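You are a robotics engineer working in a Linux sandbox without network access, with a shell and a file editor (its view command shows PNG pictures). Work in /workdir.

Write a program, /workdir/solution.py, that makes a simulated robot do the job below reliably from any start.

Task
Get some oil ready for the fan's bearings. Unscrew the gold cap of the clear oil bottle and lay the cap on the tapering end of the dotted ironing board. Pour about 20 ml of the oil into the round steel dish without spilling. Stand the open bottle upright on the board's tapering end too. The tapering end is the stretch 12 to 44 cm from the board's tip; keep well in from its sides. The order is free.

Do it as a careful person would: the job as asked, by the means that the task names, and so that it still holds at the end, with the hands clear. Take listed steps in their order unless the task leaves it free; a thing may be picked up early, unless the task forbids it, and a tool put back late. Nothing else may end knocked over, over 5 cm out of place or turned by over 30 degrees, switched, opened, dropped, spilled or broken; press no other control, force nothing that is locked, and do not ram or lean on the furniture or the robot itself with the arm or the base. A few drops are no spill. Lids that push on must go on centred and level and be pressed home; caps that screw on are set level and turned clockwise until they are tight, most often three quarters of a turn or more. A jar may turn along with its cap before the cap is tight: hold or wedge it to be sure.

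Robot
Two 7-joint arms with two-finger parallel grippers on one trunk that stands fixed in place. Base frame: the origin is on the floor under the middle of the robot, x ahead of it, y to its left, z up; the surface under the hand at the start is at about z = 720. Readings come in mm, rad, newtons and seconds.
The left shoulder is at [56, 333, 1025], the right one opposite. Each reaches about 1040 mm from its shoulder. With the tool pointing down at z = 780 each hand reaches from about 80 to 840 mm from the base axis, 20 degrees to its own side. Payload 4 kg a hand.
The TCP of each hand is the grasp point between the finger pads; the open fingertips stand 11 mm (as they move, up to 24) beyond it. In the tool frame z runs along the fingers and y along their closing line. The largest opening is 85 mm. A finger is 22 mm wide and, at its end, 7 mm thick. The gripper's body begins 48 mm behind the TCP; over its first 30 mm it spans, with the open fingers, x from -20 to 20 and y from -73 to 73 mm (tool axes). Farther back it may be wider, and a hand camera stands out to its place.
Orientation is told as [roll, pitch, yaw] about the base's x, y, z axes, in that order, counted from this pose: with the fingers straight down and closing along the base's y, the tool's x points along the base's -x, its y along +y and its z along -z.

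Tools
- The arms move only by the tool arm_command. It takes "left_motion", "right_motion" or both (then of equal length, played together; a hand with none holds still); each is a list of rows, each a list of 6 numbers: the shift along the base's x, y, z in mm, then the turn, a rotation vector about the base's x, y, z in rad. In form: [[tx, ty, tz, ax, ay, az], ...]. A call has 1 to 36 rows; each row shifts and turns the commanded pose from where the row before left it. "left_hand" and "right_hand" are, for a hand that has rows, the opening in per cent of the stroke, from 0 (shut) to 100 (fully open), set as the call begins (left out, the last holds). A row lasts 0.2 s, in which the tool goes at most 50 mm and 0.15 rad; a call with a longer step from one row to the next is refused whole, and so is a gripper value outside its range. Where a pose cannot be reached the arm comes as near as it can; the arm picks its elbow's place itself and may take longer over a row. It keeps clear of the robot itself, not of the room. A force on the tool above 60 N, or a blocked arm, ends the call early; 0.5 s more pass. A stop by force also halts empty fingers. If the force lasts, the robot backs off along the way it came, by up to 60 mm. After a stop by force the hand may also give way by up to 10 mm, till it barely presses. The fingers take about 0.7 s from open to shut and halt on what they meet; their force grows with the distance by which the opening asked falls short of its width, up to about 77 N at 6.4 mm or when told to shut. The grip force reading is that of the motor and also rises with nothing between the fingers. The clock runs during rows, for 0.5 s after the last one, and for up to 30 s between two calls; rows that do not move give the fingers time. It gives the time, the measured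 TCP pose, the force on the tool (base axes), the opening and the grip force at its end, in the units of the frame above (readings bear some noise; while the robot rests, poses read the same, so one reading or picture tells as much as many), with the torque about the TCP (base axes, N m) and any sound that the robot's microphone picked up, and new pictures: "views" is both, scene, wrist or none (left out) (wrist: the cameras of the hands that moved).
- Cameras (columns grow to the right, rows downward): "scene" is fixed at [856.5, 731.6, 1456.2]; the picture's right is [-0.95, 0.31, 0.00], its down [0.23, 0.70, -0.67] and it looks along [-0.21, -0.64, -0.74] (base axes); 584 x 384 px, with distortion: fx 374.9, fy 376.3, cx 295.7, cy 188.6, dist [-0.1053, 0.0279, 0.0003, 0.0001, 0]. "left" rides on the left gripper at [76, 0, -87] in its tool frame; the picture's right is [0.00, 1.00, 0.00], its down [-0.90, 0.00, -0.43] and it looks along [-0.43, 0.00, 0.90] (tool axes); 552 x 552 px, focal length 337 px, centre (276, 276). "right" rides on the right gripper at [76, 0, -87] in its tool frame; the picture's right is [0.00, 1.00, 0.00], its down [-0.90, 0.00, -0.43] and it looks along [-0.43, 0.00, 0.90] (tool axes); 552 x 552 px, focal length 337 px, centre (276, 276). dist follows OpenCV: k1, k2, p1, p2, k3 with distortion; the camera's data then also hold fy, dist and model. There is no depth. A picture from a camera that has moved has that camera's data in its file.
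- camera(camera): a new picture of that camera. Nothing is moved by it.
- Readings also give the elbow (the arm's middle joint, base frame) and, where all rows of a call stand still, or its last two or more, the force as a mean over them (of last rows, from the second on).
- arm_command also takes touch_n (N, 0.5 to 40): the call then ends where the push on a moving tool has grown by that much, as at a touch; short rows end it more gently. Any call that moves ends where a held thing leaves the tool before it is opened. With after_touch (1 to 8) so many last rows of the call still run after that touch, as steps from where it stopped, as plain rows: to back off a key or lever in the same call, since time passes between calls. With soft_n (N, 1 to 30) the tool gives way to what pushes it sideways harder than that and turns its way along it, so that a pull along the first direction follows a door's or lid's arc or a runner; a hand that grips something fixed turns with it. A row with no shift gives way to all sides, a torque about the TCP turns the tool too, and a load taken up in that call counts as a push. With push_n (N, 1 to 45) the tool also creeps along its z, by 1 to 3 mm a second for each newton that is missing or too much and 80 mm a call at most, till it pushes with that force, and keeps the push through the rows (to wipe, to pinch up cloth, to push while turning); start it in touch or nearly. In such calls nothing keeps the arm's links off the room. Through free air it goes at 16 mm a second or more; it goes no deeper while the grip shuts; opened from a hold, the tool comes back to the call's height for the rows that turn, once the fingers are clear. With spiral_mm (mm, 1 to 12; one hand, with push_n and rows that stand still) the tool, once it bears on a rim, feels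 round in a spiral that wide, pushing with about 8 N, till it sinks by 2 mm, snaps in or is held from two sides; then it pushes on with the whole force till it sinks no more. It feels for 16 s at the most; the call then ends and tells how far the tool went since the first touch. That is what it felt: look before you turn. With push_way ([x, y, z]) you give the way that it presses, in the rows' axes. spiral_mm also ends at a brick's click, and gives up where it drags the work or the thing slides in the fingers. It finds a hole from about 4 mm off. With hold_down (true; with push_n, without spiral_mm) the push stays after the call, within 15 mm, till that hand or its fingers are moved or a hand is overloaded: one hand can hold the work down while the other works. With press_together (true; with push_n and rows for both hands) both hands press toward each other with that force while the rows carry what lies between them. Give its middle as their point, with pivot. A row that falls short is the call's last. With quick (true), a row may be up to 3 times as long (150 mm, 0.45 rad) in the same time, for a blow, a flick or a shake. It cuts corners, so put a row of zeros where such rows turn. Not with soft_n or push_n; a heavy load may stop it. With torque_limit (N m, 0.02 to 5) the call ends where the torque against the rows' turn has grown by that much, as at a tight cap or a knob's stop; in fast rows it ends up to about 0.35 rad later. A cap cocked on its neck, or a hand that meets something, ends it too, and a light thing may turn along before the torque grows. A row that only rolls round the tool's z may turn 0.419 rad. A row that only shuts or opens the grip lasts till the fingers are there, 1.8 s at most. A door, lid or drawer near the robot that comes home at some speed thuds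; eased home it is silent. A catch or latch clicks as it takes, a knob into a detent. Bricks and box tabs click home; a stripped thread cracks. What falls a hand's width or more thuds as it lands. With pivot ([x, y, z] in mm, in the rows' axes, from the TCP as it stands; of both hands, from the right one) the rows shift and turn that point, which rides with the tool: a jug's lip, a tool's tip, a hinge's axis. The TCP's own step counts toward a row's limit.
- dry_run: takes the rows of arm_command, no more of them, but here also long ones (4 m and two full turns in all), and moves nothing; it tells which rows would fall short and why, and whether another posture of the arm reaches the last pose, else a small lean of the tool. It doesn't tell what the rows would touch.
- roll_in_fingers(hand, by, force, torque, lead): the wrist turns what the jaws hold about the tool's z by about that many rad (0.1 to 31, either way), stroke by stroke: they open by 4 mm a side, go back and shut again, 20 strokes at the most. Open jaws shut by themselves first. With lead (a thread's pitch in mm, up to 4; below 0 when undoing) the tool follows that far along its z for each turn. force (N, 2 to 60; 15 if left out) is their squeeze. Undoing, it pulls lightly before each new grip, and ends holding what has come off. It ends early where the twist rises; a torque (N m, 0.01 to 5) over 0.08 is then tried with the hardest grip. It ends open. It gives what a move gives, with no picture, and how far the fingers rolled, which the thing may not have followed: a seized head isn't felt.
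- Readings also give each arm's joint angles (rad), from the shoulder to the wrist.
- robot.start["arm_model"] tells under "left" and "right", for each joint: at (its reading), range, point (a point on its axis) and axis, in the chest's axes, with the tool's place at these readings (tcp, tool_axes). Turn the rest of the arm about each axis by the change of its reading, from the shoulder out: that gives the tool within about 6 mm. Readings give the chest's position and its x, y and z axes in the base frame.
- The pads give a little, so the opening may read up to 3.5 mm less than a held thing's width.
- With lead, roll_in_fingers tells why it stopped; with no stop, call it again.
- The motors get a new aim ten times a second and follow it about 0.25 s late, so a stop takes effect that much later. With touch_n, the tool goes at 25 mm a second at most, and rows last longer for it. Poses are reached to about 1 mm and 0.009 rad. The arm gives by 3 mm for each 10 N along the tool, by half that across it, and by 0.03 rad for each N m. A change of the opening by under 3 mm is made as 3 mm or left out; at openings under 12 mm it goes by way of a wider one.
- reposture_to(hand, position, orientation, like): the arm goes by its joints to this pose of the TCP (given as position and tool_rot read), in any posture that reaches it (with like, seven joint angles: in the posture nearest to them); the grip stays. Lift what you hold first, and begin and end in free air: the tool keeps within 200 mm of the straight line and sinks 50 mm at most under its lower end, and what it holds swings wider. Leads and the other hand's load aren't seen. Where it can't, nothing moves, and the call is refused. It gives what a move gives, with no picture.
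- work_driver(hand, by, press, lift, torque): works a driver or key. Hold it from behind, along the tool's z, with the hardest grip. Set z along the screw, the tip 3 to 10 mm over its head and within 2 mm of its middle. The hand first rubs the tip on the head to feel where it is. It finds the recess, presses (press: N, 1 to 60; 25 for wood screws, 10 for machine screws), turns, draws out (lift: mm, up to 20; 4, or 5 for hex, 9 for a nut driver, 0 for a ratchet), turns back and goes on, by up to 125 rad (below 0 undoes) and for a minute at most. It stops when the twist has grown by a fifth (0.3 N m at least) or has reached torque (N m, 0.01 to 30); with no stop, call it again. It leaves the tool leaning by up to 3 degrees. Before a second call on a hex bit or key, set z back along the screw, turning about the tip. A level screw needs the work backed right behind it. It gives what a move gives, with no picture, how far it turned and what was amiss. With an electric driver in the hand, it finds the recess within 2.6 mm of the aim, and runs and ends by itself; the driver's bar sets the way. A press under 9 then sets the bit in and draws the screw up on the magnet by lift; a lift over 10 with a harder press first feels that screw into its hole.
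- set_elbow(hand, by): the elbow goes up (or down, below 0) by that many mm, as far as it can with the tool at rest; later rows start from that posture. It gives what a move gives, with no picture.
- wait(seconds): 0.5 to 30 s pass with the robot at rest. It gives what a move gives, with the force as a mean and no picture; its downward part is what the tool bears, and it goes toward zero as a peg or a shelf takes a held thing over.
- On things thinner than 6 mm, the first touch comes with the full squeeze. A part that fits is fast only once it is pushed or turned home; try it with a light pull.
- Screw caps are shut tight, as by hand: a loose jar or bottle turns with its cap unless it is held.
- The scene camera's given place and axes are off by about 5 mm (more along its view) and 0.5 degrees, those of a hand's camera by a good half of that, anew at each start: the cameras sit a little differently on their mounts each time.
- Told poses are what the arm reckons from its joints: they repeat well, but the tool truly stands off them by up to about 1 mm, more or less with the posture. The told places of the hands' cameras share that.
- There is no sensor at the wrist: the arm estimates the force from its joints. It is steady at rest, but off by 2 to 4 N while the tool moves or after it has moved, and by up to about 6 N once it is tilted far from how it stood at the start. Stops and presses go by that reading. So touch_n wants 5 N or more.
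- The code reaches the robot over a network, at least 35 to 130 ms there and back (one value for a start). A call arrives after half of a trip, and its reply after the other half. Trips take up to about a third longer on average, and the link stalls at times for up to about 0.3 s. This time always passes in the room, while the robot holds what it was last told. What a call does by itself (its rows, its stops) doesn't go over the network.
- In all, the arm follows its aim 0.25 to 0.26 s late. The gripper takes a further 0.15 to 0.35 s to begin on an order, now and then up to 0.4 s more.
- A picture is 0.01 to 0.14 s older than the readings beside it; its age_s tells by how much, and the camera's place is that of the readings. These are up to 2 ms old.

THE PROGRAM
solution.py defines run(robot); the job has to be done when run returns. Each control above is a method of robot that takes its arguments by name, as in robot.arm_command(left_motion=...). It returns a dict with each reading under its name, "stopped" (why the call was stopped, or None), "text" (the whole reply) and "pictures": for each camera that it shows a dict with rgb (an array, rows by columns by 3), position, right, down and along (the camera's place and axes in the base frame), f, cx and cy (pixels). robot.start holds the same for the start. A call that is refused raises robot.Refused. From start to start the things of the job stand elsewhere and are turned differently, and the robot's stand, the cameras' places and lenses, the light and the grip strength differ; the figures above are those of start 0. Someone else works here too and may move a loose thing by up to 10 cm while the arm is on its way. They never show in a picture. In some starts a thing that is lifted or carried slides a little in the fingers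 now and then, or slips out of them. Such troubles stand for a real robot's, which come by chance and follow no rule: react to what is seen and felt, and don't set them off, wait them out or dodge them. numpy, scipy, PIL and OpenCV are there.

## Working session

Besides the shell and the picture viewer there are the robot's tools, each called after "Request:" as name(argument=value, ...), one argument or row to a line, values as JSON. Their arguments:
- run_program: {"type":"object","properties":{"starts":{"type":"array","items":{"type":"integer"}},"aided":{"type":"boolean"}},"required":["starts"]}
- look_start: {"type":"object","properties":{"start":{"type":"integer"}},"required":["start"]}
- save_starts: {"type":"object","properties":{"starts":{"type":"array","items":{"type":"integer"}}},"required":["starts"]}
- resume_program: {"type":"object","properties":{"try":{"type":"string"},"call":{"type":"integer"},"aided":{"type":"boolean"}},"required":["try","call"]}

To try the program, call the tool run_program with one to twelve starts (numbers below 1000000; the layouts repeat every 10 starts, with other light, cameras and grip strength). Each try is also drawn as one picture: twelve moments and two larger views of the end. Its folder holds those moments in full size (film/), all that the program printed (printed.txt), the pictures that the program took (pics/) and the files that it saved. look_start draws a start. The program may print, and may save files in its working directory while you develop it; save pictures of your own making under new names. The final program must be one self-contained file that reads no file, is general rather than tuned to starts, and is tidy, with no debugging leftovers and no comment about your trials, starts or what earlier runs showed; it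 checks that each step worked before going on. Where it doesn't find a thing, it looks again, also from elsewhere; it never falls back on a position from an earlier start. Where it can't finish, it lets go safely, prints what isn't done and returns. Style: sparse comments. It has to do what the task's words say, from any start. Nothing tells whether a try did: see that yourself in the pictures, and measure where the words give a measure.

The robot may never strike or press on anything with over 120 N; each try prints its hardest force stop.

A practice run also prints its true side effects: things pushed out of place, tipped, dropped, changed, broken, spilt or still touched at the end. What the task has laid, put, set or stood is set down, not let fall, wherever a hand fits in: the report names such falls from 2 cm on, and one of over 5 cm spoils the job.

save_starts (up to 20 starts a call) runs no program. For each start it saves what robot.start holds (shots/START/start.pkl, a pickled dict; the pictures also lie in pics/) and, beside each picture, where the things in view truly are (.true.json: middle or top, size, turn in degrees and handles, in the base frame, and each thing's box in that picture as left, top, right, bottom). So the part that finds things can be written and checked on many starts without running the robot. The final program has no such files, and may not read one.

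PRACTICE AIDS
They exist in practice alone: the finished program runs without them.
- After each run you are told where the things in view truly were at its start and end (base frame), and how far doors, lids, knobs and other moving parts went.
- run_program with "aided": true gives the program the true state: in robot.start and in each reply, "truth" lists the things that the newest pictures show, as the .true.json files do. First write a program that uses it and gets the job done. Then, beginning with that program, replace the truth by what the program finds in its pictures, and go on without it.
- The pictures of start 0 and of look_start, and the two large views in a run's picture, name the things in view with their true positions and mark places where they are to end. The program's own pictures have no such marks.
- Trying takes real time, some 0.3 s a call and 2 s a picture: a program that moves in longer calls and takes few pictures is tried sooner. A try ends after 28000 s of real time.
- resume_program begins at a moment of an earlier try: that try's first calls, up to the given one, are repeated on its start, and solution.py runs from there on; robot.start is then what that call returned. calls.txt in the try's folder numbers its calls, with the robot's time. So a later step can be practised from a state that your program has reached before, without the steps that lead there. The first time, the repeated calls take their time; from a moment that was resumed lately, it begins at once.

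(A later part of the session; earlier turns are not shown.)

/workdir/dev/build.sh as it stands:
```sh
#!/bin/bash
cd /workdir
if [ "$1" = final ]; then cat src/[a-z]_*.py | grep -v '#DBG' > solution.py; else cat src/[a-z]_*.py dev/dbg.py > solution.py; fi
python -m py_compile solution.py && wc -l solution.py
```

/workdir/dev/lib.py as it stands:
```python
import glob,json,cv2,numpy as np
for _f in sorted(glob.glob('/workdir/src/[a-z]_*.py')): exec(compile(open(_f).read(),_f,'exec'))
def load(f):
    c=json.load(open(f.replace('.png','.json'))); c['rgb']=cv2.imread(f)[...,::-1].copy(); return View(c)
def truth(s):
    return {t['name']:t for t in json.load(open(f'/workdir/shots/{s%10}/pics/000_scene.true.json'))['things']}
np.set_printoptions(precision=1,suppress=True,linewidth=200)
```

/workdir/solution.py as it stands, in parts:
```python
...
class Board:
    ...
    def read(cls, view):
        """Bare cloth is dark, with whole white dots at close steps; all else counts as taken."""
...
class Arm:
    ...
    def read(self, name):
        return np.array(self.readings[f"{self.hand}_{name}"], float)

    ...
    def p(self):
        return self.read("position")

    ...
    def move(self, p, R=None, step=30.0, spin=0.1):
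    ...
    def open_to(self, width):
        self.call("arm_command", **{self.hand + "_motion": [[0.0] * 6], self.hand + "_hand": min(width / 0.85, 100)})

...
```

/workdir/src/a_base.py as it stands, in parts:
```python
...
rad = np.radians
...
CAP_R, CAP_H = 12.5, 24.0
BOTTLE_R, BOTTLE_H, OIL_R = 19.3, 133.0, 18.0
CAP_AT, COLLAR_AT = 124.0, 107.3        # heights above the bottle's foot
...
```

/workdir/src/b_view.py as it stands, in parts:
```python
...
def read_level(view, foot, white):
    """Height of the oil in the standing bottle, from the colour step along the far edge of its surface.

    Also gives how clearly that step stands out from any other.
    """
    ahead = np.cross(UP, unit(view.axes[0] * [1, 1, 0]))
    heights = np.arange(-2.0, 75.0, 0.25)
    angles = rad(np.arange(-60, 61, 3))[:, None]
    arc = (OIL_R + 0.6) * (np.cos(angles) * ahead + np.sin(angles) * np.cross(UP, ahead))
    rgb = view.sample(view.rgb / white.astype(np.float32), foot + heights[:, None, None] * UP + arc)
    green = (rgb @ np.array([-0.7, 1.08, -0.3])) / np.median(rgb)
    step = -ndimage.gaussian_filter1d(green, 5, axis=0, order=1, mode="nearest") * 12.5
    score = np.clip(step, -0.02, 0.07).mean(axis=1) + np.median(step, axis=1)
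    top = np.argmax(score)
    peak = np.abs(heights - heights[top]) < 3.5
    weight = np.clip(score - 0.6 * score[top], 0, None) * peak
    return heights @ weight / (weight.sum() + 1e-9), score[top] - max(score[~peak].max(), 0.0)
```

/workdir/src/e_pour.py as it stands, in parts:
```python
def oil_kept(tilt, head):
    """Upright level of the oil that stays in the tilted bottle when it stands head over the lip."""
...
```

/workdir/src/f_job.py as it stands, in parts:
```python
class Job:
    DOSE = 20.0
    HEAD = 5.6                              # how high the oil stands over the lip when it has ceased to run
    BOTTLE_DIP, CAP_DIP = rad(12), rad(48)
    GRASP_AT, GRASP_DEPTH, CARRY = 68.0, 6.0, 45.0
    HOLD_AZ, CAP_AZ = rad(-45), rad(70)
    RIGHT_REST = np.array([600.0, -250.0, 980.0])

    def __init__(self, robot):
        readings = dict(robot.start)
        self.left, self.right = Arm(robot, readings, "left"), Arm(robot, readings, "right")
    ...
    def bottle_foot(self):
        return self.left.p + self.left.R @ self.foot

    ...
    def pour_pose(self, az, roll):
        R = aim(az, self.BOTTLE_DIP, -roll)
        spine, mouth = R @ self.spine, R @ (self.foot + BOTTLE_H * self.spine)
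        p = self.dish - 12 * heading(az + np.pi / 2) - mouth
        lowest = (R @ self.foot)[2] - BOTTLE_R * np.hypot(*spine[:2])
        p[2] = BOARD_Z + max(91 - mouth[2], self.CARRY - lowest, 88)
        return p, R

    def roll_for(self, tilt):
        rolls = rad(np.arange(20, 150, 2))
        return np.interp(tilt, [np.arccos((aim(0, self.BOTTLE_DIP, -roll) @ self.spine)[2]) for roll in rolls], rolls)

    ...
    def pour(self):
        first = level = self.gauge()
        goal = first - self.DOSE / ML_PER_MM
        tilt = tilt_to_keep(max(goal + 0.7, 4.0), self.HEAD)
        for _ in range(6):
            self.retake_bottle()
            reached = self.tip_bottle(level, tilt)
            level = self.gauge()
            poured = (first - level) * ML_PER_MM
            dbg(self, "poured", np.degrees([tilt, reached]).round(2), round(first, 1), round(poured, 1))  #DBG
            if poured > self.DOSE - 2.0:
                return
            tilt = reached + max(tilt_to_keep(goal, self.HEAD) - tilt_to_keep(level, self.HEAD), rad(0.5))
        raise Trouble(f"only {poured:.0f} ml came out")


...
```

```bash
cd /workdir; cat runs/014_start30/log.txt | cut -c1-130; grep "level" runs/014_start31/log.txt
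```

```text
 37.1 survey [816.2 558.4 720. ] [910.4 238.4 720. ] 0.95 [array([934.2,  11.4, 844. ]), array([934.9,  10.6, 844. ]), array([938.
 50.5 gripped [ 1.9  3.6 -0.4] [-65.7   0.   20.2] 0.1 sw-1.0
 50.5 work place [691. -61. 720.] 39.9 sw-1.0
 65.1 set down 0.2 [690.8 -60.2 720.2] [2.1 4.2 1.6] sw-0.9
 76.5 sight [685.9 -56.8   5.4  -4.5] [ 5.4 -4.5  0.8] [-1.4  1.  -5.8] [-0.3 -0.1  0.  -0.3  0.3  0.4] sw-0.9
107.3 roll it has come off its thread and is still held [ 1.4  0.8 19.6] 24.4 83.2 sw-0.9
123.1 cap up [ -1.3   0.3 127.4] 24.4 35.9 sw-0.9
139.8 overlook [907. 238. 720.] [910.4 238.4 720. ] 0.93 sw-1.0
139.8 cap place [813. 177. 720.] 52.6 sw-1.0
150.4 cap down 2.1 24.0 sw-1.0
155.9 overlook [906.7 237.3 720. ] [907. 238. 720.] 0.93 sw-1.0
155.9 cap laid [815.4 177.3 732. ] sw-1.0
161.4 home [858. 360. 720.] 57.0 sw-1.0
171.2 set down -0.3 [857.9 360.5 719.7] [-0.2  3.4  0.8] sw-1.0
173.8 level 33.7 0.075 [858.1 359.6 826.9] sw-1.0
176.9 gripped [ 0.8  2.8 -6.2] [-65.8   0.   20.3] -0.7 sw-0.9
185.4 dish at pour [3.7 2.3 0. ] 0.9 sw-0.3
206.6 home [858. 360. 720.] 57.0 sw-0.9
215.9 set down 0.1 [857.5 359.6 720.1] [-0.8  4.1  2.6] sw-0.9
218.3 level 17.6 0.091 [857.6 360.  827.3] sw-0.9
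218.3 poured [96.2 96. ] 33.7 16.4 sw-0.9
221.2 gripped [ 1.1  2.7 -6.3] [-65.3   0.   20.9] -0.7 sw-0.9
229.9 dish at pour [1.8 1.5 0. ] 0.9 sw-0.3
250.2 home [858. 360. 720.] 57.0 sw-0.9
259.6 set down -0.0 [857.9 360.6 720. ] [0.1 4.4 2.1] sw-0.9
262.1 level 14.6 0.07 [857.1 360.6 827.3] sw-0.9
262.1 poured [97. 97.] 33.7 19.4 sw-0.9
265.2 left [857.8 360.6 720. ] sw-0.9
191.7 level 34.4 0.075 [854.9 201.3 827.5] sw-0.9
238.5 level 17.7 0.08 [855.3 201.1 827.1] sw-0.9
299.8 level 13.6 0.061 [854.4 199.7 827.4] sw-0.9
```

View /workdir/runs/014_start30/film.png

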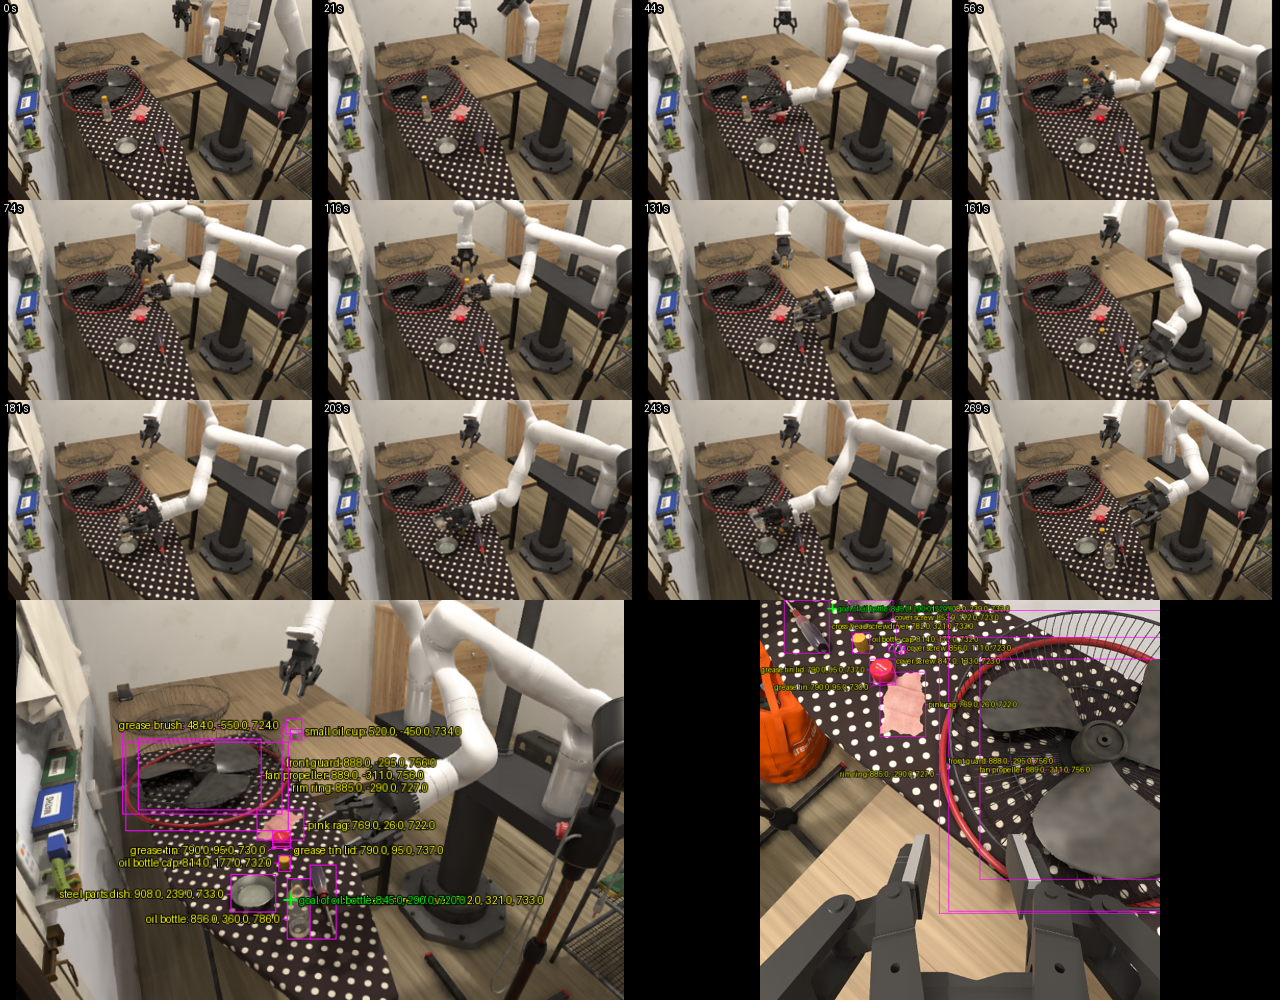

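```bash
cd /workdir; sed -i 's/HEAD = 5.6 /HEAD = 6.1 /' src/f_job.py; dev/build.sh; cat >> solution.py <<'E'

_aim, _tip = Job.aim_at_dish, Job.tip_bottle
def aim2(self, tilt):
    az = _aim(self, tilt)
    self.keep = self.dish.copy()
    self.dish = self.dish + [-10, -105, 0]
    self.left.move(*self.pour_pose(az, self.roll_for(tilt)))
    return az
def tip2(self, *a):
    r = _tip(self, *a)
    self.dish = self.keep
    return r
Job.aim_at_dish, Job.tip_bottle = aim2, tip2
E
```

```text
1140 solution.py
```

Request:
run_program(
  starts=[41],
  aided=true,
)

```text
start 41: the program ran to its end; ended at 238 s after 126 calls; force stops 0; side effects: spilled 20 ml or g; something was spilt; picture: runs/015_start41/film.png
truly, at the start (base frame, mm): oil bottle middle [1001.0, 38.0, 786.0], turned 32.0 degrees; ironing board nose top [845.0, 240.0, 720.0], turned -90.0 degrees; steel parts dish middle [918.0, 313.0, 733.0], turned -96.0 degrees; swing knob middle [353.0, 528.0, 1118.0], slid to 0.0 (shut 0.0, open 9.0); fan motor middle [303.0, 491.0, 1073.0], turned to -0.0 degrees (shut -42.0, open 42.0); tilt neck middle [271.0, 467.0, 996.0], turned to 25.0 degrees (shut 0.0, open 25.0); motor cover middle [247.0, 449.0, 1106.0], turned -53.0 degrees; speed dial middle [313.0, 436.0, 861.0], turned to 0.0 degrees (shut 0.0, open 135.0); motor shaft middle [225.0, 432.0, 1119.0], turned to -0.0 degrees (shut 0.0, open 360.0); fan cord middle [357.0, 492.0, 749.0]; pink rag middle [769.0, -24.0, 722.0], its own corners [[694.0, -35.0, 720.0], [745.0, -92.0, 721.0], [835.0, -10.0, 720.0], [801.0, 41.0, 720.0]], 100% lying open; fan column middle [284.0, 475.0, 772.0], slid to -0.0 (shut -100.0, open 150.0); grease tin lid middle [790.0,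 45.0, 737.0], turned -90.0 degrees; grease tin middle [790.0, 45.0, 730.0], turned -90.0 degrees; fan plug middle [308.0, 563.0, 761.0], turned -160.0 degrees; rim ring clip middle [644.0, -466.0, 727.0], turned to 80.0 degrees (shut 0.0, open 80.0)
truly, at the end (base frame, mm): oil bottle middle [857.0, 200.0, 786.0], turned 38.0 degrees; ironing board nose top [845.0, 240.0, 720.0], turned -90.0 degrees; steel parts dish middle [918.0, 313.0, 733.0], turned -96.0 degrees; cross-head screwdriver middle [782.0, 271.0, 733.0], turned 76.0 degrees; oil bottle cap middle [804.0, 120.0, 732.0], turned -86.0 degrees; grease tin lid middle [790.0, 45.0, 737.0], turned -90.0 degrees; cover screw middle [847.0, 83.0, 723.0], turned -80.0 degrees; cover screw middle [853.0, 72.0, 723.0], turned -73.0 degrees; grease tin middle [790.0, 45.0, 730.0], turned -90.0 degrees; cover screw middle [856.0, 61.0, 723.0], turned -65.0 degrees; pink rag middle [769.0, -24.0, 722.0], its own corners [[694.0, -35.0, 720.0], [745.0, -92.0, 721.0], [835.0, -10.0, 720.0], [801.0, 41.0, 720.0]], 100% lying open; fan propeller middle [889.0, -361.0, 756.0], turned -40.0 degrees; front guard middle [888.0, -345.0, 756.0], turned -90.0 degrees; rim ring middle [885.0, -340.0, 727.0], turned -90.0 degrees
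truly, parts that move: swing knob slides from 0 (shut) to 9 (open) mm: 0 at the start, 0 to 0 on the way, 0 at the end; fan motor turns from -42 (shut) to 42 (open) degrees: -0 at the start, -0 to -0 on the way, -0 at the end; tilt neck turns from 0 (shut) to 25 (open) degrees: 25 at the start, 25 to 25 on the way, 25 at the end; speed dial turns from 0 (shut) to 135 (open) degrees: 0 at the start, 0 to 0 on the way, 0 at the end; motor shaft turns from 0 (shut) to 360 (open) degrees: -0 at the start, -0 to -0 on the way, -0 at the end; fan column slides from -100 (shut) to 150 (open) mm: -0 at the start, -0 to -0 on the way, -0 at the end; rim ring clip turns from 0 (shut) to 80 (open) degrees: 80 at the start, 80 to 80 on the way, 80 at the end; door bolt slides from 0 (shut) to 34 (open) mm: 0 at the start, 0 to 0 on the way, 0 at the end
229.4 poured [97.3 97. ] 31.8 18.8 sw-0.9
```

Request:
run_program(
  starts=[44,47],
  aided=true,
)

```text
start 44: the program ran to its end; ended at 245 s after 133 calls; force stops 0; side effects: spilled 20 ml or g; something was spilt; picture: runs/016_start44/film.png
truly, at the start (base frame, mm): oil bottle middle [777.0, 168.0, 786.0], turned -129.0 degrees; ironing board nose top [845.0, 290.0, 720.0], turned -90.0 degrees; steel parts dish middle [900.0, 355.0, 733.0], turned 76.0 degrees; swing knob middle [353.0, 578.0, 1118.0], slid to 0.0 (shut 0.0, open 9.0); fan motor middle [303.0, 541.0, 1073.0], turned to -0.0 degrees (shut -42.0, open 42.0); tilt neck middle [271.0, 517.0, 996.0], turned to 25.0 degrees (shut 0.0, open 25.0); motor cover middle [247.0, 499.0, 1106.0], turned -53.0 degrees; motor shaft middle [225.0, 482.0, 1119.0], turned to -0.0 degrees (shut 0.0, open 360.0); speed dial middle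 [313.0, 486.0, 861.0], turned to 0.0 degrees (shut 0.0, open 135.0); fan cord middle [357.0, 542.0, 749.0]; fan column middle [283.0, 525.0, 772.0], slid to -0.0 (shut -100.0, open 150.0); oil bottle cap middle [777.0, 168.0, 844.0], turned -129.0 degrees; fan plug middle [308.0, 613.0, 761.0], turned -160.0 degrees; cross-head screwdriver middle [782.0, 321.0, 733.0], turned 76.0 degrees
truly, at the end (base frame, mm): oil bottle middle [867.0, 241.0, 786.0], turned -112.0 degrees; ironing board nose top [845.0, 290.0, 720.0], turned -90.0 degrees; steel parts dish middle [900.0, 355.0, 733.0], turned 76.0 degrees; cross-head screwdriver middle [782.0, 321.0, 733.0], turned 76.0 degrees; oil bottle cap middle [803.0, 174.0, 732.0], turned 112.0 degrees; grease tin lid middle [790.0, 95.0, 737.0], turned -90.0 degrees; cover screw middle [847.0, 133.0, 723.0], turned -80.0 degrees; cover screw middle [853.0, 122.0, 723.0], turned -73.0 degrees; grease tin middle [790.0, 95.0, 730.0], turned -90.0 degrees; cover screw middle [856.0, 111.0, 723.0], turned -65.0 degrees; pink rag middle [769.0, 26.0, 722.0], its own corners [[694.0, 15.0, 720.0], [745.0, -42.0, 721.0], [835.0, 40.0, 720.0], [801.0, 91.0, 720.0]], 100% lying open; small oil cup middle [520.0, -450.0, 734.0], turned -90.0 degrees; fan propeller middle [889.0, -311.0, 756.0], turned -40.0 degrees; front guard middle [888.0, -295.0, 756.0], turned -90.0 degrees; rim ring middle [885.0, -290.0, 727.0], turned -90.0 degrees; grease brush middle [484.0, -550.0, 724.0], turned -90.0 degrees
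truly, parts that move: swing knob slides from 0 (shut) to 9 (open) mm: 0 at the start, 0 to 0 on the way, 0 at the end; fan motor turns from -42 (shut) to 42 (open) degrees: -0 at the start, -0 to -0 on the way, -0 at the end; tilt neck turns from 0 (shut) to 25 (open) degrees: 25 at the start, 25 to 25 on the way, 25 at the end; motor shaft turns from 0 (shut) to 360 (open) degrees: -0 at the start, -0 to -0 on the way, -0 at the end; speed dial turns from 0 (shut) to 135 (open) degrees: 0 at the start, 0 to 0 on the way, 0 at the end; fan column slides from -100 (shut) to 150 (open) mm: -0 at the start, -0 to -0 on the way, -0 at the end; rim ring clip turns from 0 (shut) to 80 (open) degrees: 80 at the start, 80 to 80 on the way, 80 at the end; door bolt slides from 0 (shut) to 34 (open) mm: 0 at the start, 0 to 0 on the way, 0 at the end
212.3 SLID [-3.5 -0.5 -6.4] -2.9 sw-0.9
238.2 poured [97. 97.] 32.6 18.6 sw-0.9

start 47: the program ran to its end; ended at 229 s after 122 calls; force stops 0; side effects: spilled 20 ml or g; something was spilt; picture: runs/016_start47/film.png
truly, at the start (base frame, mm): oil bottle middle [723.0, 127.0, 786.0], turned 50.0 degrees; ironing board nose top [845.0, 240.0, 720.0], turned -90.0 degrees; steel parts dish middle [914.0, 293.0, 733.0], turned 122.0 degrees; speed dial middle [313.0, 436.0, 861.0], turned to 0.0 degrees (shut 0.0, open 135.0); fan motor middle [303.0, 491.0, 1073.0], turned to -0.0 degrees (shut -42.0, open 42.0); tilt neck middle [271.0, 467.0, 996.0], turned to 25.0 degrees (shut 0.0, open 25.0); swing knob middle [353.0, 528.0, 1118.0], slid to 0.0 (shut 0.0, open 9.0); motor cover middle [247.0, 449.0, 1106.0], turned -53.0 degrees; oil bottle cap middle [723.0, 127.0, 844.0], turned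 50.0 degrees; fan cord middle [357.0, 492.0, 749.0]; fan column middle [283.0, 475.0, 772.0], slid to -0.0 (shut -100.0, open 150.0); cross-head screwdriver middle [782.0, 271.0, 733.0], turned 76.0 degrees; fan plug middle [308.0, 563.0, 761.0], turned -160.0 degrees
truly, at the end (base frame, mm): oil bottle middle [866.0, 185.0, 786.0], turned 35.0 degrees; ironing board nose top [845.0, 240.0, 720.0], turned -90.0 degrees; steel parts dish middle [914.0, 293.0, 733.0], turned 122.0 degrees; cross-head screwdriver middle [782.0, 271.0, 733.0], turned 76.0 degrees; oil bottle cap middle [807.0, 121.0, 732.0], turned -88.0 degrees; grease tin lid middle [790.0, 45.0, 737.0], turned -90.0 degrees; cover screw middle [847.0, 83.0, 723.0], turned -80.0 degrees; cover screw middle [853.0, 72.0, 723.0], turned -73.0 degrees; grease tin middle [790.0, 45.0, 730.0], turned -90.0 degrees; cover screw middle [856.0, 61.0, 723.0], turned -65.0 degrees; pink rag middle [769.0, -24.0, 722.0], its own corners [[694.0, -35.0, 720.0], [745.0, -92.0, 721.0], [835.0, -10.0, 720.0], [801.0, 41.0, 720.0]], 100% lying open; fan propeller middle [889.0, -361.0, 756.0], turned -40.0 degrees; front guard middle [888.0, -345.0, 756.0], turned -90.0 degrees; rim ring middle [885.0, -340.0, 727.0], turned -90.0 degrees; toy lizard middle [1228.0, 176.0, 902.0], turned -76.0 degrees
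truly, parts that move: speed dial turns from 0 (shut) to 135 (open) degrees: 0 at the start, 0 to 0 on the way, 0 at the end; fan motor turns from -42 (shut) to 42 (open) degrees: -0 at the start, -0 to -0 on the way, -0 at the end; tilt neck turns from 0 (shut) to 25 (open) degrees: 25 at the start, 25 to 25 on the way, 25 at the end; swing knob slides from 0 (shut) to 9 (open) mm: 0 at the start, 0 to 0 on the way, 0 at the end; fan column slides from -100 (shut) to 150 (open) mm: -0 at the start, -0 to -0 on the way, -0 at the end; rim ring clip turns from 0 (shut) to 80 (open) degrees: 80 at the start, 80 to 80 on the way, 80 at the end; door bolt slides from 0 (shut) to 34 (open) mm: 0 at the start, 0 to 0 on the way, 0 at the end
222.4 poured [96.5 96.3] 34.5 18.5 sw-1.1
```

```bash
cd /workdir; sed -i 's/BOTTLE_R, BOTTLE_H, OIL_R = 19.3, 133.0, 18.0/BOTTLE_R, BOTTLE_H, OIL_R = 19.3, 133.0, 18.6/' src/a_base.py; sed -i 's/arc = (OIL_R + 0.6) \* /arc = OIL_R * /' src/b_view.py; cat > dev/t14.py <<'E'
from lib import *
D=[(96.0,17.6),(95.8,17.7),(97,13.3),(97,14.3),(96.3,16.3),(97,14.6),(96.8,13.6)]
for h in (5.4,5.6,5.8,6,6.2): print(h,np.array([oil_kept(rad(a),h)-l for a,l in D]))
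E
cd dev; python t14.py
```

```text
5.4 [-1.9 -1.2 -0.9 -1.9 -1.6 -2.2 -0.6]
5.6 [-1.2 -0.6 -0.3 -1.3 -1.  -1.6  0. ]
5.8 [-0.6  0.   0.2 -0.8 -0.4 -1.1  0.6]
6 [ 0.   0.7  0.8 -0.2  0.2 -0.5  1.2]
6.2 [0.7 1.3 1.4 0.4 0.8 0.1 1.8]
```

```bash
cd /workdir; sed -i 's/HEAD = 6.1 /HEAD = 5.9 /; s/max(goal + 0.7, 4.0)/max(goal + 0.5, 4.0)/' src/f_job.py; cat > dev/faults.py <<'E'

import os
_f = open("cwd.txt", "w"); _f.write(os.getcwd()); _f.close()
def once(cls, name, before=None, after=None, when=lambda self: True):
    orig, state = getattr(cls, name), []
    def wrapped(self, *a, **k):
        go = not state and when(self)
        if go: state.append(1)
        if go and before: before(self)
        r = orig(self, *a, **k)
        if go and after:
            r2 = after(self, r)
            r = r if r2 is None else r2
        return r
    setattr(cls, name, wrapped)
def drop_cap(self, r=None):
    print("FAULT drop cap", self.right.p); self.right.open_to(30); self.right.open_to(19)
def drop_bottle(self, r=None):
    print("FAULT drop bottle", self.bottle_foot()); self.left.open_to(43); self.left.open_to(30)
def move_dish(d):
    def f(self, r=None):
        print("FAULT dish"); self.dish = self.dish + d
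    return f
_run = run
def run(robot):
    cap = [t for t in robot.start["truth"] if t["name"] == "steel parts dish"][0]["centre"]
    key = int(round(cap[1]))
    print("key", key)
    FAULTS(key)
    _run(robot)
E
cat > /tmp/f1.py <<'E'
def FAULTS(key):
    if key == 239:   # layout 0
        once(Job, "check_bottle", before=drop_bottle)
        once(Job, "cap_place", before=drop_cap)
        once(Job, "aim_at_dish", before=move_dish([-20, 80, 0]))
    elif key == 313:  # layout 1
        once(Job, "check_bottle", before=drop_bottle, when=lambda s: not s.capped and s.bottle_foot()[2] > 750)
        once(Arm, "touch_down", before=lambda a: (a.open_to(30), a.open_to(19)), when=lambda a: a.hand == "right" and a.p[2] < 800)
        once(Job, "aim_at_dish", before=move_dish([20, -95, 0]))
    else:
        once(Job, "survey", after=lambda s, r: r + [60, -70, 0])
        once(Arm, "look", before=lambda a: (a.open_to(30), a.open_to(19)), when=lambda a: a.hand == "right" and a.read("width") < 27)
        once(Job, "aim_at_dish", before=move_dish([-70, 0, 0]))
E
dev/build.sh; cat dev/faults.py /tmp/f1.py >> solution.py
```

```text
1140 solution.py
```

Request:
run_program(
  starts=[50,51,53],
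  aided=true,
)

```text
start 50: the program ran to its end; ended at 282 s after 166 calls; force stops 0; side effects: none; picture: runs/017_start50/film.png
truly, at the start (base frame, mm): oil bottle middle [932.0, 9.0, 786.0], turned 148.0 degrees; ironing board nose top [845.0, 290.0, 720.0], turned -90.0 degrees; steel parts dish middle [908.0, 239.0, 733.0], turned -128.0 degrees; fan motor middle [303.0, 541.0, 1073.0], turned to -0.0 degrees (shut -42.0, open 42.0); motor cover middle [247.0, 499.0, 1106.0], turned -53.0 degrees; swing knob middle [353.0, 578.0, 1118.0], slid to 0.0 (shut 0.0, open 9.0); speed dial middle [313.0, 486.0, 861.0], turned to 0.0 degrees (shut 0.0, open 135.0); rim ring clip middle [644.0, -416.0, 727.0], turned to 80.0 degrees (shut 0.0, open 80.0); small oil cup middle [520.0, -450.0, 734.0], turned -90.0 degrees; pink rag middle [769.0, 26.0, 722.0], its own corners [[694.0, 15.0, 720.0], [745.0, -42.0, 721.0], [835.0, 40.0, 720.0], [801.0, 91.0, 720.0]], 100% lying open; fan column middle [284.0, 525.0, 772.0], slid to -0.0 (shut -100.0, open 150.0); fan cord middle [357.0, 542.0, 749.0]; grease tin lid middle [790.0, 95.0, 737.0], turned -90.0 degrees
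truly, at the end (base frame, mm): 
truly, parts that move: fan motor turns from -42 (shut) to 42 (open) degrees: -0 at the start, -0 to -0 on the way, -0 at the end; swing knob slides from 0 (shut) to 9 (open) mm: 0 at the start, 0 to 0 on the way, 0 at the end; speed dial turns from 0 (shut) to 135 (open) degrees: 0 at the start, 0 to 0 on the way, 0 at the end; rim ring clip turns from 0 (shut) to 80 (open) degrees: 80 at the start, 80 to 80 on the way, 80 at the end; fan column slides from -100 (shut) to 150 (open) mm: -0 at the start, -0 to -0 on the way, -0 at the end
key 239
FAULT drop bottle [931.4   8.9 764.9]
 51.3 LOST  sw-0.9
FAULT drop cap [674.7 153.1 934.4]
172.3 CAP SEARCH  sw-1.0
175.1 CAP SEARCH [703.2 105.7 732. ] sw-1.0
FAULT dish
232.3 DISH AT POUR [ 20.  -79.4   0. ] 0.89 sw-0.3
275.6 poured [96.8 96.8] 32.5 19.9 sw-0.9

start 51: the program ran to its end; ended at 273 s after 161 calls; force stops 0; side effects: none; picture: runs/017_start51/film.png
truly, at the start (base frame, mm): oil bottle middle [1001.0, 38.0, 786.0], turned 32.0 degrees; ironing board nose top [845.0, 240.0, 720.0], turned -90.0 degrees; steel parts dish middle [918.0, 313.0, 733.0], turned -96.0 degrees; fan motor middle [303.0, 491.0, 1073.0], turned to -0.0 degrees (shut -42.0, open 42.0); tilt neck middle [271.0, 467.0, 996.0], turned to 25.0 degrees (shut 0.0, open 25.0); motor cover middle [247.0, 449.0, 1106.0], turned -53.0 degrees; speed dial middle [313.0, 436.0, 861.0], turned to 0.0 degrees (shut 0.0, open 135.0); motor shaft middle [225.0, 432.0, 1119.0], turned to -0.0 degrees (shut 0.0, open 360.0); fan cord middle [357.0, 492.0, 749.0]; fan column middle [284.0, 475.0, 772.0], slid to -0.0 (shut -100.0, open 150.0); pink rag middle [769.0, -24.0,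 722.0], its own corners [[694.0, -35.0, 720.0], [745.0, -92.0, 721.0], [835.0, -10.0, 720.0], [801.0, 41.0, 720.0]], 100% lying open; fan plug middle [308.0, 563.0, 761.0], turned -160.0 degrees; cross-head screwdriver middle [782.0, 271.0, 733.0], turned 76.0 degrees; rim ring clip middle [644.0, -466.0, 727.0], turned to 80.0 degrees (shut 0.0, open 80.0); small oil cup middle [520.0, -500.0, 734.0], turned -90.0 degrees
truly, at the end (base frame, mm): oil bottle middle [854.0, 207.0, 786.0], turned 22.0 degrees; ironing board nose top [845.0, 240.0, 720.0], turned -90.0 degrees; steel parts dish middle [918.0, 313.0, 733.0], turned -96.0 degrees; cross-head screwdriver middle [782.0, 271.0, 733.0], turned 76.0 degrees; oil bottle cap middle [814.0, 126.0, 732.0], turned -86.0 degrees; grease tin lid middle [790.0, 45.0, 737.0], turned -90.0 degrees; cover screw middle [847.0, 83.0, 723.0], turned -80.0 degrees; grease tin middle [790.0, 45.0, 730.0], turned -90.0 degrees; cover screw middle [853.0, 72.0, 723.0], turned -73.0 degrees; cover screw middle [856.0, 61.0, 723.0], turned -65.0 degrees; pink rag middle [769.0, -24.0, 722.0], its own corners [[694.0, -35.0, 720.0], [745.0, -92.0, 721.0], [835.0, -10.0, 720.0], [801.0, 41.0, 720.0]], 100% lying open; small oil cup middle [520.0, -500.0, 734.0], turned -90.0 degrees; fan propeller middle [889.0, -361.0, 756.0], turned -40.0 degrees; front guard middle [888.0, -345.0, 756.0], turned -90.0 degrees; rim ring middle [885.0, -340.0, 727.0], turned -90.0 degrees
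truly, parts that move: fan motor turns from -42 (shut) to 42 (open) degrees: -0 at the start, -0 to -0 on the way, -0 at the end; tilt neck turns from 0 (shut) to 25 (open) degrees: 25 at the start, 25 to 25 on the way, 25 at the end; speed dial turns from 0 (shut) to 135 (open) degrees: 0 at the start, 0 to 0 on the way, 0 at the end; motor shaft turns from 0 (shut) to 360 (open) degrees: -0 at the start, -0 to -0 on the way, -0 at the end; fan column slides from -100 (shut) to 150 (open) mm: -0 at the start, -0 to -0 on the way, -0 at the end; rim ring clip turns from 0 (shut) to 80 (open) degrees: 80 at the start, 80 to 80 on the way, 80 at the end; door bolt slides from 0 (shut) to 34 (open) mm: 0 at the start, 0 to 0 on the way, 0 at the end
key 313
FAULT drop bottle [ 687.2 -119.   765.3]
127.1 LOST  sw-0.9
171.8 CAP GAP 27.3 19.1 sw-1.0
FAULT dish
209.4 DISH AT POUR [30.2 48.2  0. ] 0.31 sw-0.3
221.3 DISH [919. 314. 720.] [938.5 217.  720. ] 0.8 sw-1.0
266.5 poured [96.1 96. ] 34.8 19.9 sw-1.0

start 53: the program ran to its end; ended at 252 s after 146 calls; force stops 0; side effects: none; picture: runs/017_start53/film.png
truly, at the start (base frame, mm): oil bottle middle [682.0, 112.0, 786.0], turned 139.0 degrees; ironing board nose top [845.0, 240.0, 720.0], turned -90.0 degrees; steel parts dish middle [932.0, 220.0, 733.0], turned 115.0 degrees; fan motor middle [303.0, 491.0, 1073.0], turned to -0.0 degrees (shut -42.0, open 42.0); swing knob middle [353.0, 528.0, 1118.0], slid to 0.0 (shut 0.0, open 9.0); motor cover middle [247.0, 449.0, 1106.0], turned -53.0 degrees; motor shaft middle [225.0, 432.0, 1119.0], turned to -0.0 degrees (shut 0.0, open 360.0); tilt neck middle [271.0, 467.0, 996.0], turned to 25.0 degrees (shut 0.0, open 25.0);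 speed dial middle [313.0, 436.0, 861.0], turned to 0.0 degrees (shut 0.0, open 135.0); oil bottle cap middle [682.0, 112.0, 844.0], turned 139.0 degrees; pink rag middle [769.0, -24.0, 722.0], its own corners [[694.0, -35.0, 720.0], [745.0, -92.0, 721.0], [835.0, -10.0, 720.0], [801.0, 41.0, 720.0]], 100% lying open; fan column middle [284.0, 475.0, 772.0], slid to -0.0 (shut -100.0, open 150.0); fan cord middle [357.0, 492.0, 749.0]; grease tin lid middle [790.0, 45.0, 737.0], turned -90.0 degrees; grease tin middle [790.0, 45.0, 730.0], turned -90.0 degrees
truly, at the end (base frame, mm): oil bottle middle [863.0, 314.0, 786.0], turned 134.0 degrees; ironing board nose top [845.0, 240.0, 720.0], turned -90.0 degrees; steel parts dish middle [932.0, 220.0, 733.0], turned 115.0 degrees; cross-head screwdriver middle [782.0, 271.0, 733.0], turned 76.0 degrees; oil bottle cap middle [811.0, 120.0, 732.0], turned 7.0 degrees; cover screw middle [847.0, 83.0, 723.0], turned -80.0 degrees; cover screw middle [853.0, 72.0, 723.0], turned -73.0 degrees; grease tin lid middle [790.0, 45.0, 737.0], turned -90.0 degrees; cover screw middle [856.0, 61.0, 723.0], turned -65.0 degrees; grease tin middle [790.0, 45.0, 730.0], turned -90.0 degrees; fan propeller middle [889.0, -361.0, 756.0], turned -40.0 degrees; pink rag middle [769.0, -24.0, 722.0], its own corners [[694.0, -35.0, 720.0], [745.0, -92.0, 721.0], [835.0, -10.0, 720.0], [801.0, 41.0, 720.0]], 100% lying open; front guard middle [888.0, -345.0, 756.0], turned -90.0 degrees; rim ring middle [885.0, -340.0, 727.0], turned -90.0 degrees
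truly, parts that move: fan motor turns from -42 (shut) to 42 (open) degrees: -0 at the start, -0 to -0 on the way, -0 at the end; swing knob slides from 0 (shut) to 9 (open) mm: 0 at the start, 0 to 0 on the way, 0 at the end; motor shaft turns from 0 (shut) to 360 (open) degrees: -0 at the start, -0 to -0 on the way, -0 at the end; tilt neck turns from 0 (shut) to 25 (open) degrees: 25 at the start, 25 to 25 on the way, 25 at the end; speed dial turns from 0 (shut) to 135 (open) degrees: 0 at the start, 0 to 0 on the way, 0 at the end; fan column slides from -100 (shut) to 150 (open) mm: -0 at the start, -0 to -0 on the way, -0 at the end; rim ring clip turns from 0 (shut) to 80 (open) degrees: 80 at the start, 80 to 80 on the way, 80 at the end; door bolt slides from 0 (shut) to 34 (open) mm: 0 at the start, 0 to 0 on the way, 0 at the end
key 220
 38.7 approach 85 [745.2  45.4 720. ] sw-0.9
 43.8 SEARCH  sw-0.6
 46.0 SEARCH [683.  112.8 720. ] sw-0.4
FAULT dish
202.0 DISH AT POUR [68.2 -5.3  0. ] 0.82 sw-0.9
245.5 poured [96.2 96. ] 34.4 19.2 sw-1.6
```

```bash
cd /workdir; sed -n '1,22p' runs/017_start53/log.txt | cut -c1-120; tail -8 runs/017_start53/log.txt; echo; sed -n '8,22p' runs/017_start50/log.txt | cut -c1-120; tail -2 runs/017_start50/trace.txt; sed -n '12,20p' runs/017_start51/log.txt | cut -c1-120
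```

```text
 33.9 survey [817.4 513.1 720. ] [938.  221.5 720. ] 0.91 [array([684.6, 109.8, 844. ]), array([685.2, 115.4, 844. ])] s
 38.7 approach 85 [745.2  45.4 720. ] sw-0.9
 43.8 SEARCH  sw-0.6
 46.0 SEARCH [683.  112.8 720. ] sw-0.4
 59.9 gripped [-2.2  1.4  0.5] [-64.9   0.   19.4] 0.4 sw-1.7
 59.9 work place [ 690. -115.  720.] 40.4 sw-1.7
 74.1 set down 0.2 [ 690.7 -115.   720.2] [ 0.1 -0.2  1.6] sw-1.7
 85.3 sight [ 693.3 -116.9   -0.1    0.6] [-0.1  0.6 -2.7] [ 0.5 -0.5  3.2] [-0.1 -0.  -0.  -0.1  0.1  0.1] sw-1.7
115.0 roll it has come off its thread and is still held [-0.  -1.6 17.7] 24.1 69.9 sw-1.7
134.1 cap up [  0.6   0.  126.8] 19.1 0.1 sw-1.7
142.7 cap up [  0.3   0.6 127.1] 24.1 45.8 sw-1.7
159.2 overlook [935.3 223.3 720. ] [938.  221.5 720. ] 0.88 sw-1.6
159.2 cap place [814. 121. 720.] 52.8 sw-1.6
168.0 cap down 1.4 24.1 sw-1.6
172.9 overlook [935.5 224.  720. ] [935.3 223.3 720. ] 0.9 sw-1.6
172.9 cap laid [815.3 121.8 732. ] sw-1.6
178.3 home [864. 315. 720.] 56.7 sw-1.6
187.7 set down -0.0 [864.6 314.7 720. ] [ 0.5 -0.1  1.6] sw-1.6
190.6 level 34.4 0.08 [865.3 314.3 826.6] sw-1.6
193.6 gripped [-1.1  1.4  3.5] [-65.8   0.   20.7] -1.2 sw-1.6
202.0 DISH AT POUR [68.2 -5.3  0. ] 0.82 sw-0.9
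212.9 dish at pour [-3.7 -3.7  0. ] 0.85 sw-0.9
193.6 gripped [-1.1  1.4  3.5] [-65.8   0.   20.7] -1.2 sw-1.6
202.0 DISH AT POUR [68.2 -5.3  0. ] 0.82 sw-0.9
212.9 dish at pour [-3.7 -3.7  0. ] 0.85 sw-0.9
233.6 home [864. 315. 720.] 56.8 sw-1.6
243.1 set down -0.1 [863.9 314.  719.9] [ 0.1 -0.7  0.1] sw-1.6
245.5 level 16.8 0.055 [863.3 314.1 827.3] sw-1.6
245.5 poured [96.2 96. ] 34.4 19.2 sw-1.6
248.8 left [864.  314.1 720. ] sw-1.6

121.9 roll it has come off its thread and is still held [-0.8 -0.1 19.8] 24.4 78.7 sw-0.9
137.8 cap up [  0.4  -0.3 126.5] 24.0 45.4 sw-0.9
153.9 overlook [910. 239. 720.] [905.5 237.  720. ] 0.93 sw-1.0
158.1 cap place [810. 173. 720.] 52.7 sw-1.0
166.0 cap down 2.1 19.2 sw-1.0
170.8 overlook [910.1 240.  720. ] [910. 239. 720.] 0.92 sw-1.0
170.8 cap laid  sw-1.0
172.3 CAP SEARCH  sw-1.0
175.1 CAP SEARCH [703.2 105.7 732. ] sw-1.0
187.8 cap place [813. 184. 720.] 52.5 sw-1.0
196.5 cap down 2.4 24.4 sw-1.0
201.1 overlook [910. 239. 720.] [910.1 240.  720. ] 0.94 sw-1.0
201.1 cap laid [814.7 185.6 732. ] sw-1.0
207.8 home [858. 355. 720.] 56.7 sw-1.0
218.6 set down -0.2 [858.7 355.4 719.8] [-1.2  0.3 -2. ] sw-0.9
 280.3 l arm_co n=3 p=[772.2, 352.7, 803.8] w=75.2 g=0.0 F=[-2.6, 2.2, -1.2] 
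 282.0 l arm_co n=6 p=[772.2, 353.2, 929.4] w=75.2 g=0.0 F=[-1.4, 2.2, 0.0] 
171.8 CAP GAP 27.3 19.1 sw-1.0
176.8 overlook [918.5 312.  720. ] [918.8 312.8 720. ] 0.8 sw-1.0
176.8 cap laid [817.9 125.2 732. ] sw-1.0
182.2 home [856. 207. 720.] 57.0 sw-1.0
195.4 set down 0.1 [856.1 208.7 720.1] [1.2 4.1 2.1] sw-1.0
197.9 level 34.8 0.075 [857.  209.1 827.1] sw-1.0
201.1 gripped [2.7 1.6 5.2] [-64.9   0.   20.7] -1.1 sw-1.0
209.4 DISH AT POUR [30.2 48.2  0. ] 0.31 sw-0.3
221.3 DISH [919. 314. 720.] [938.5 217.  720. ] 0.8 sw-1.0
```

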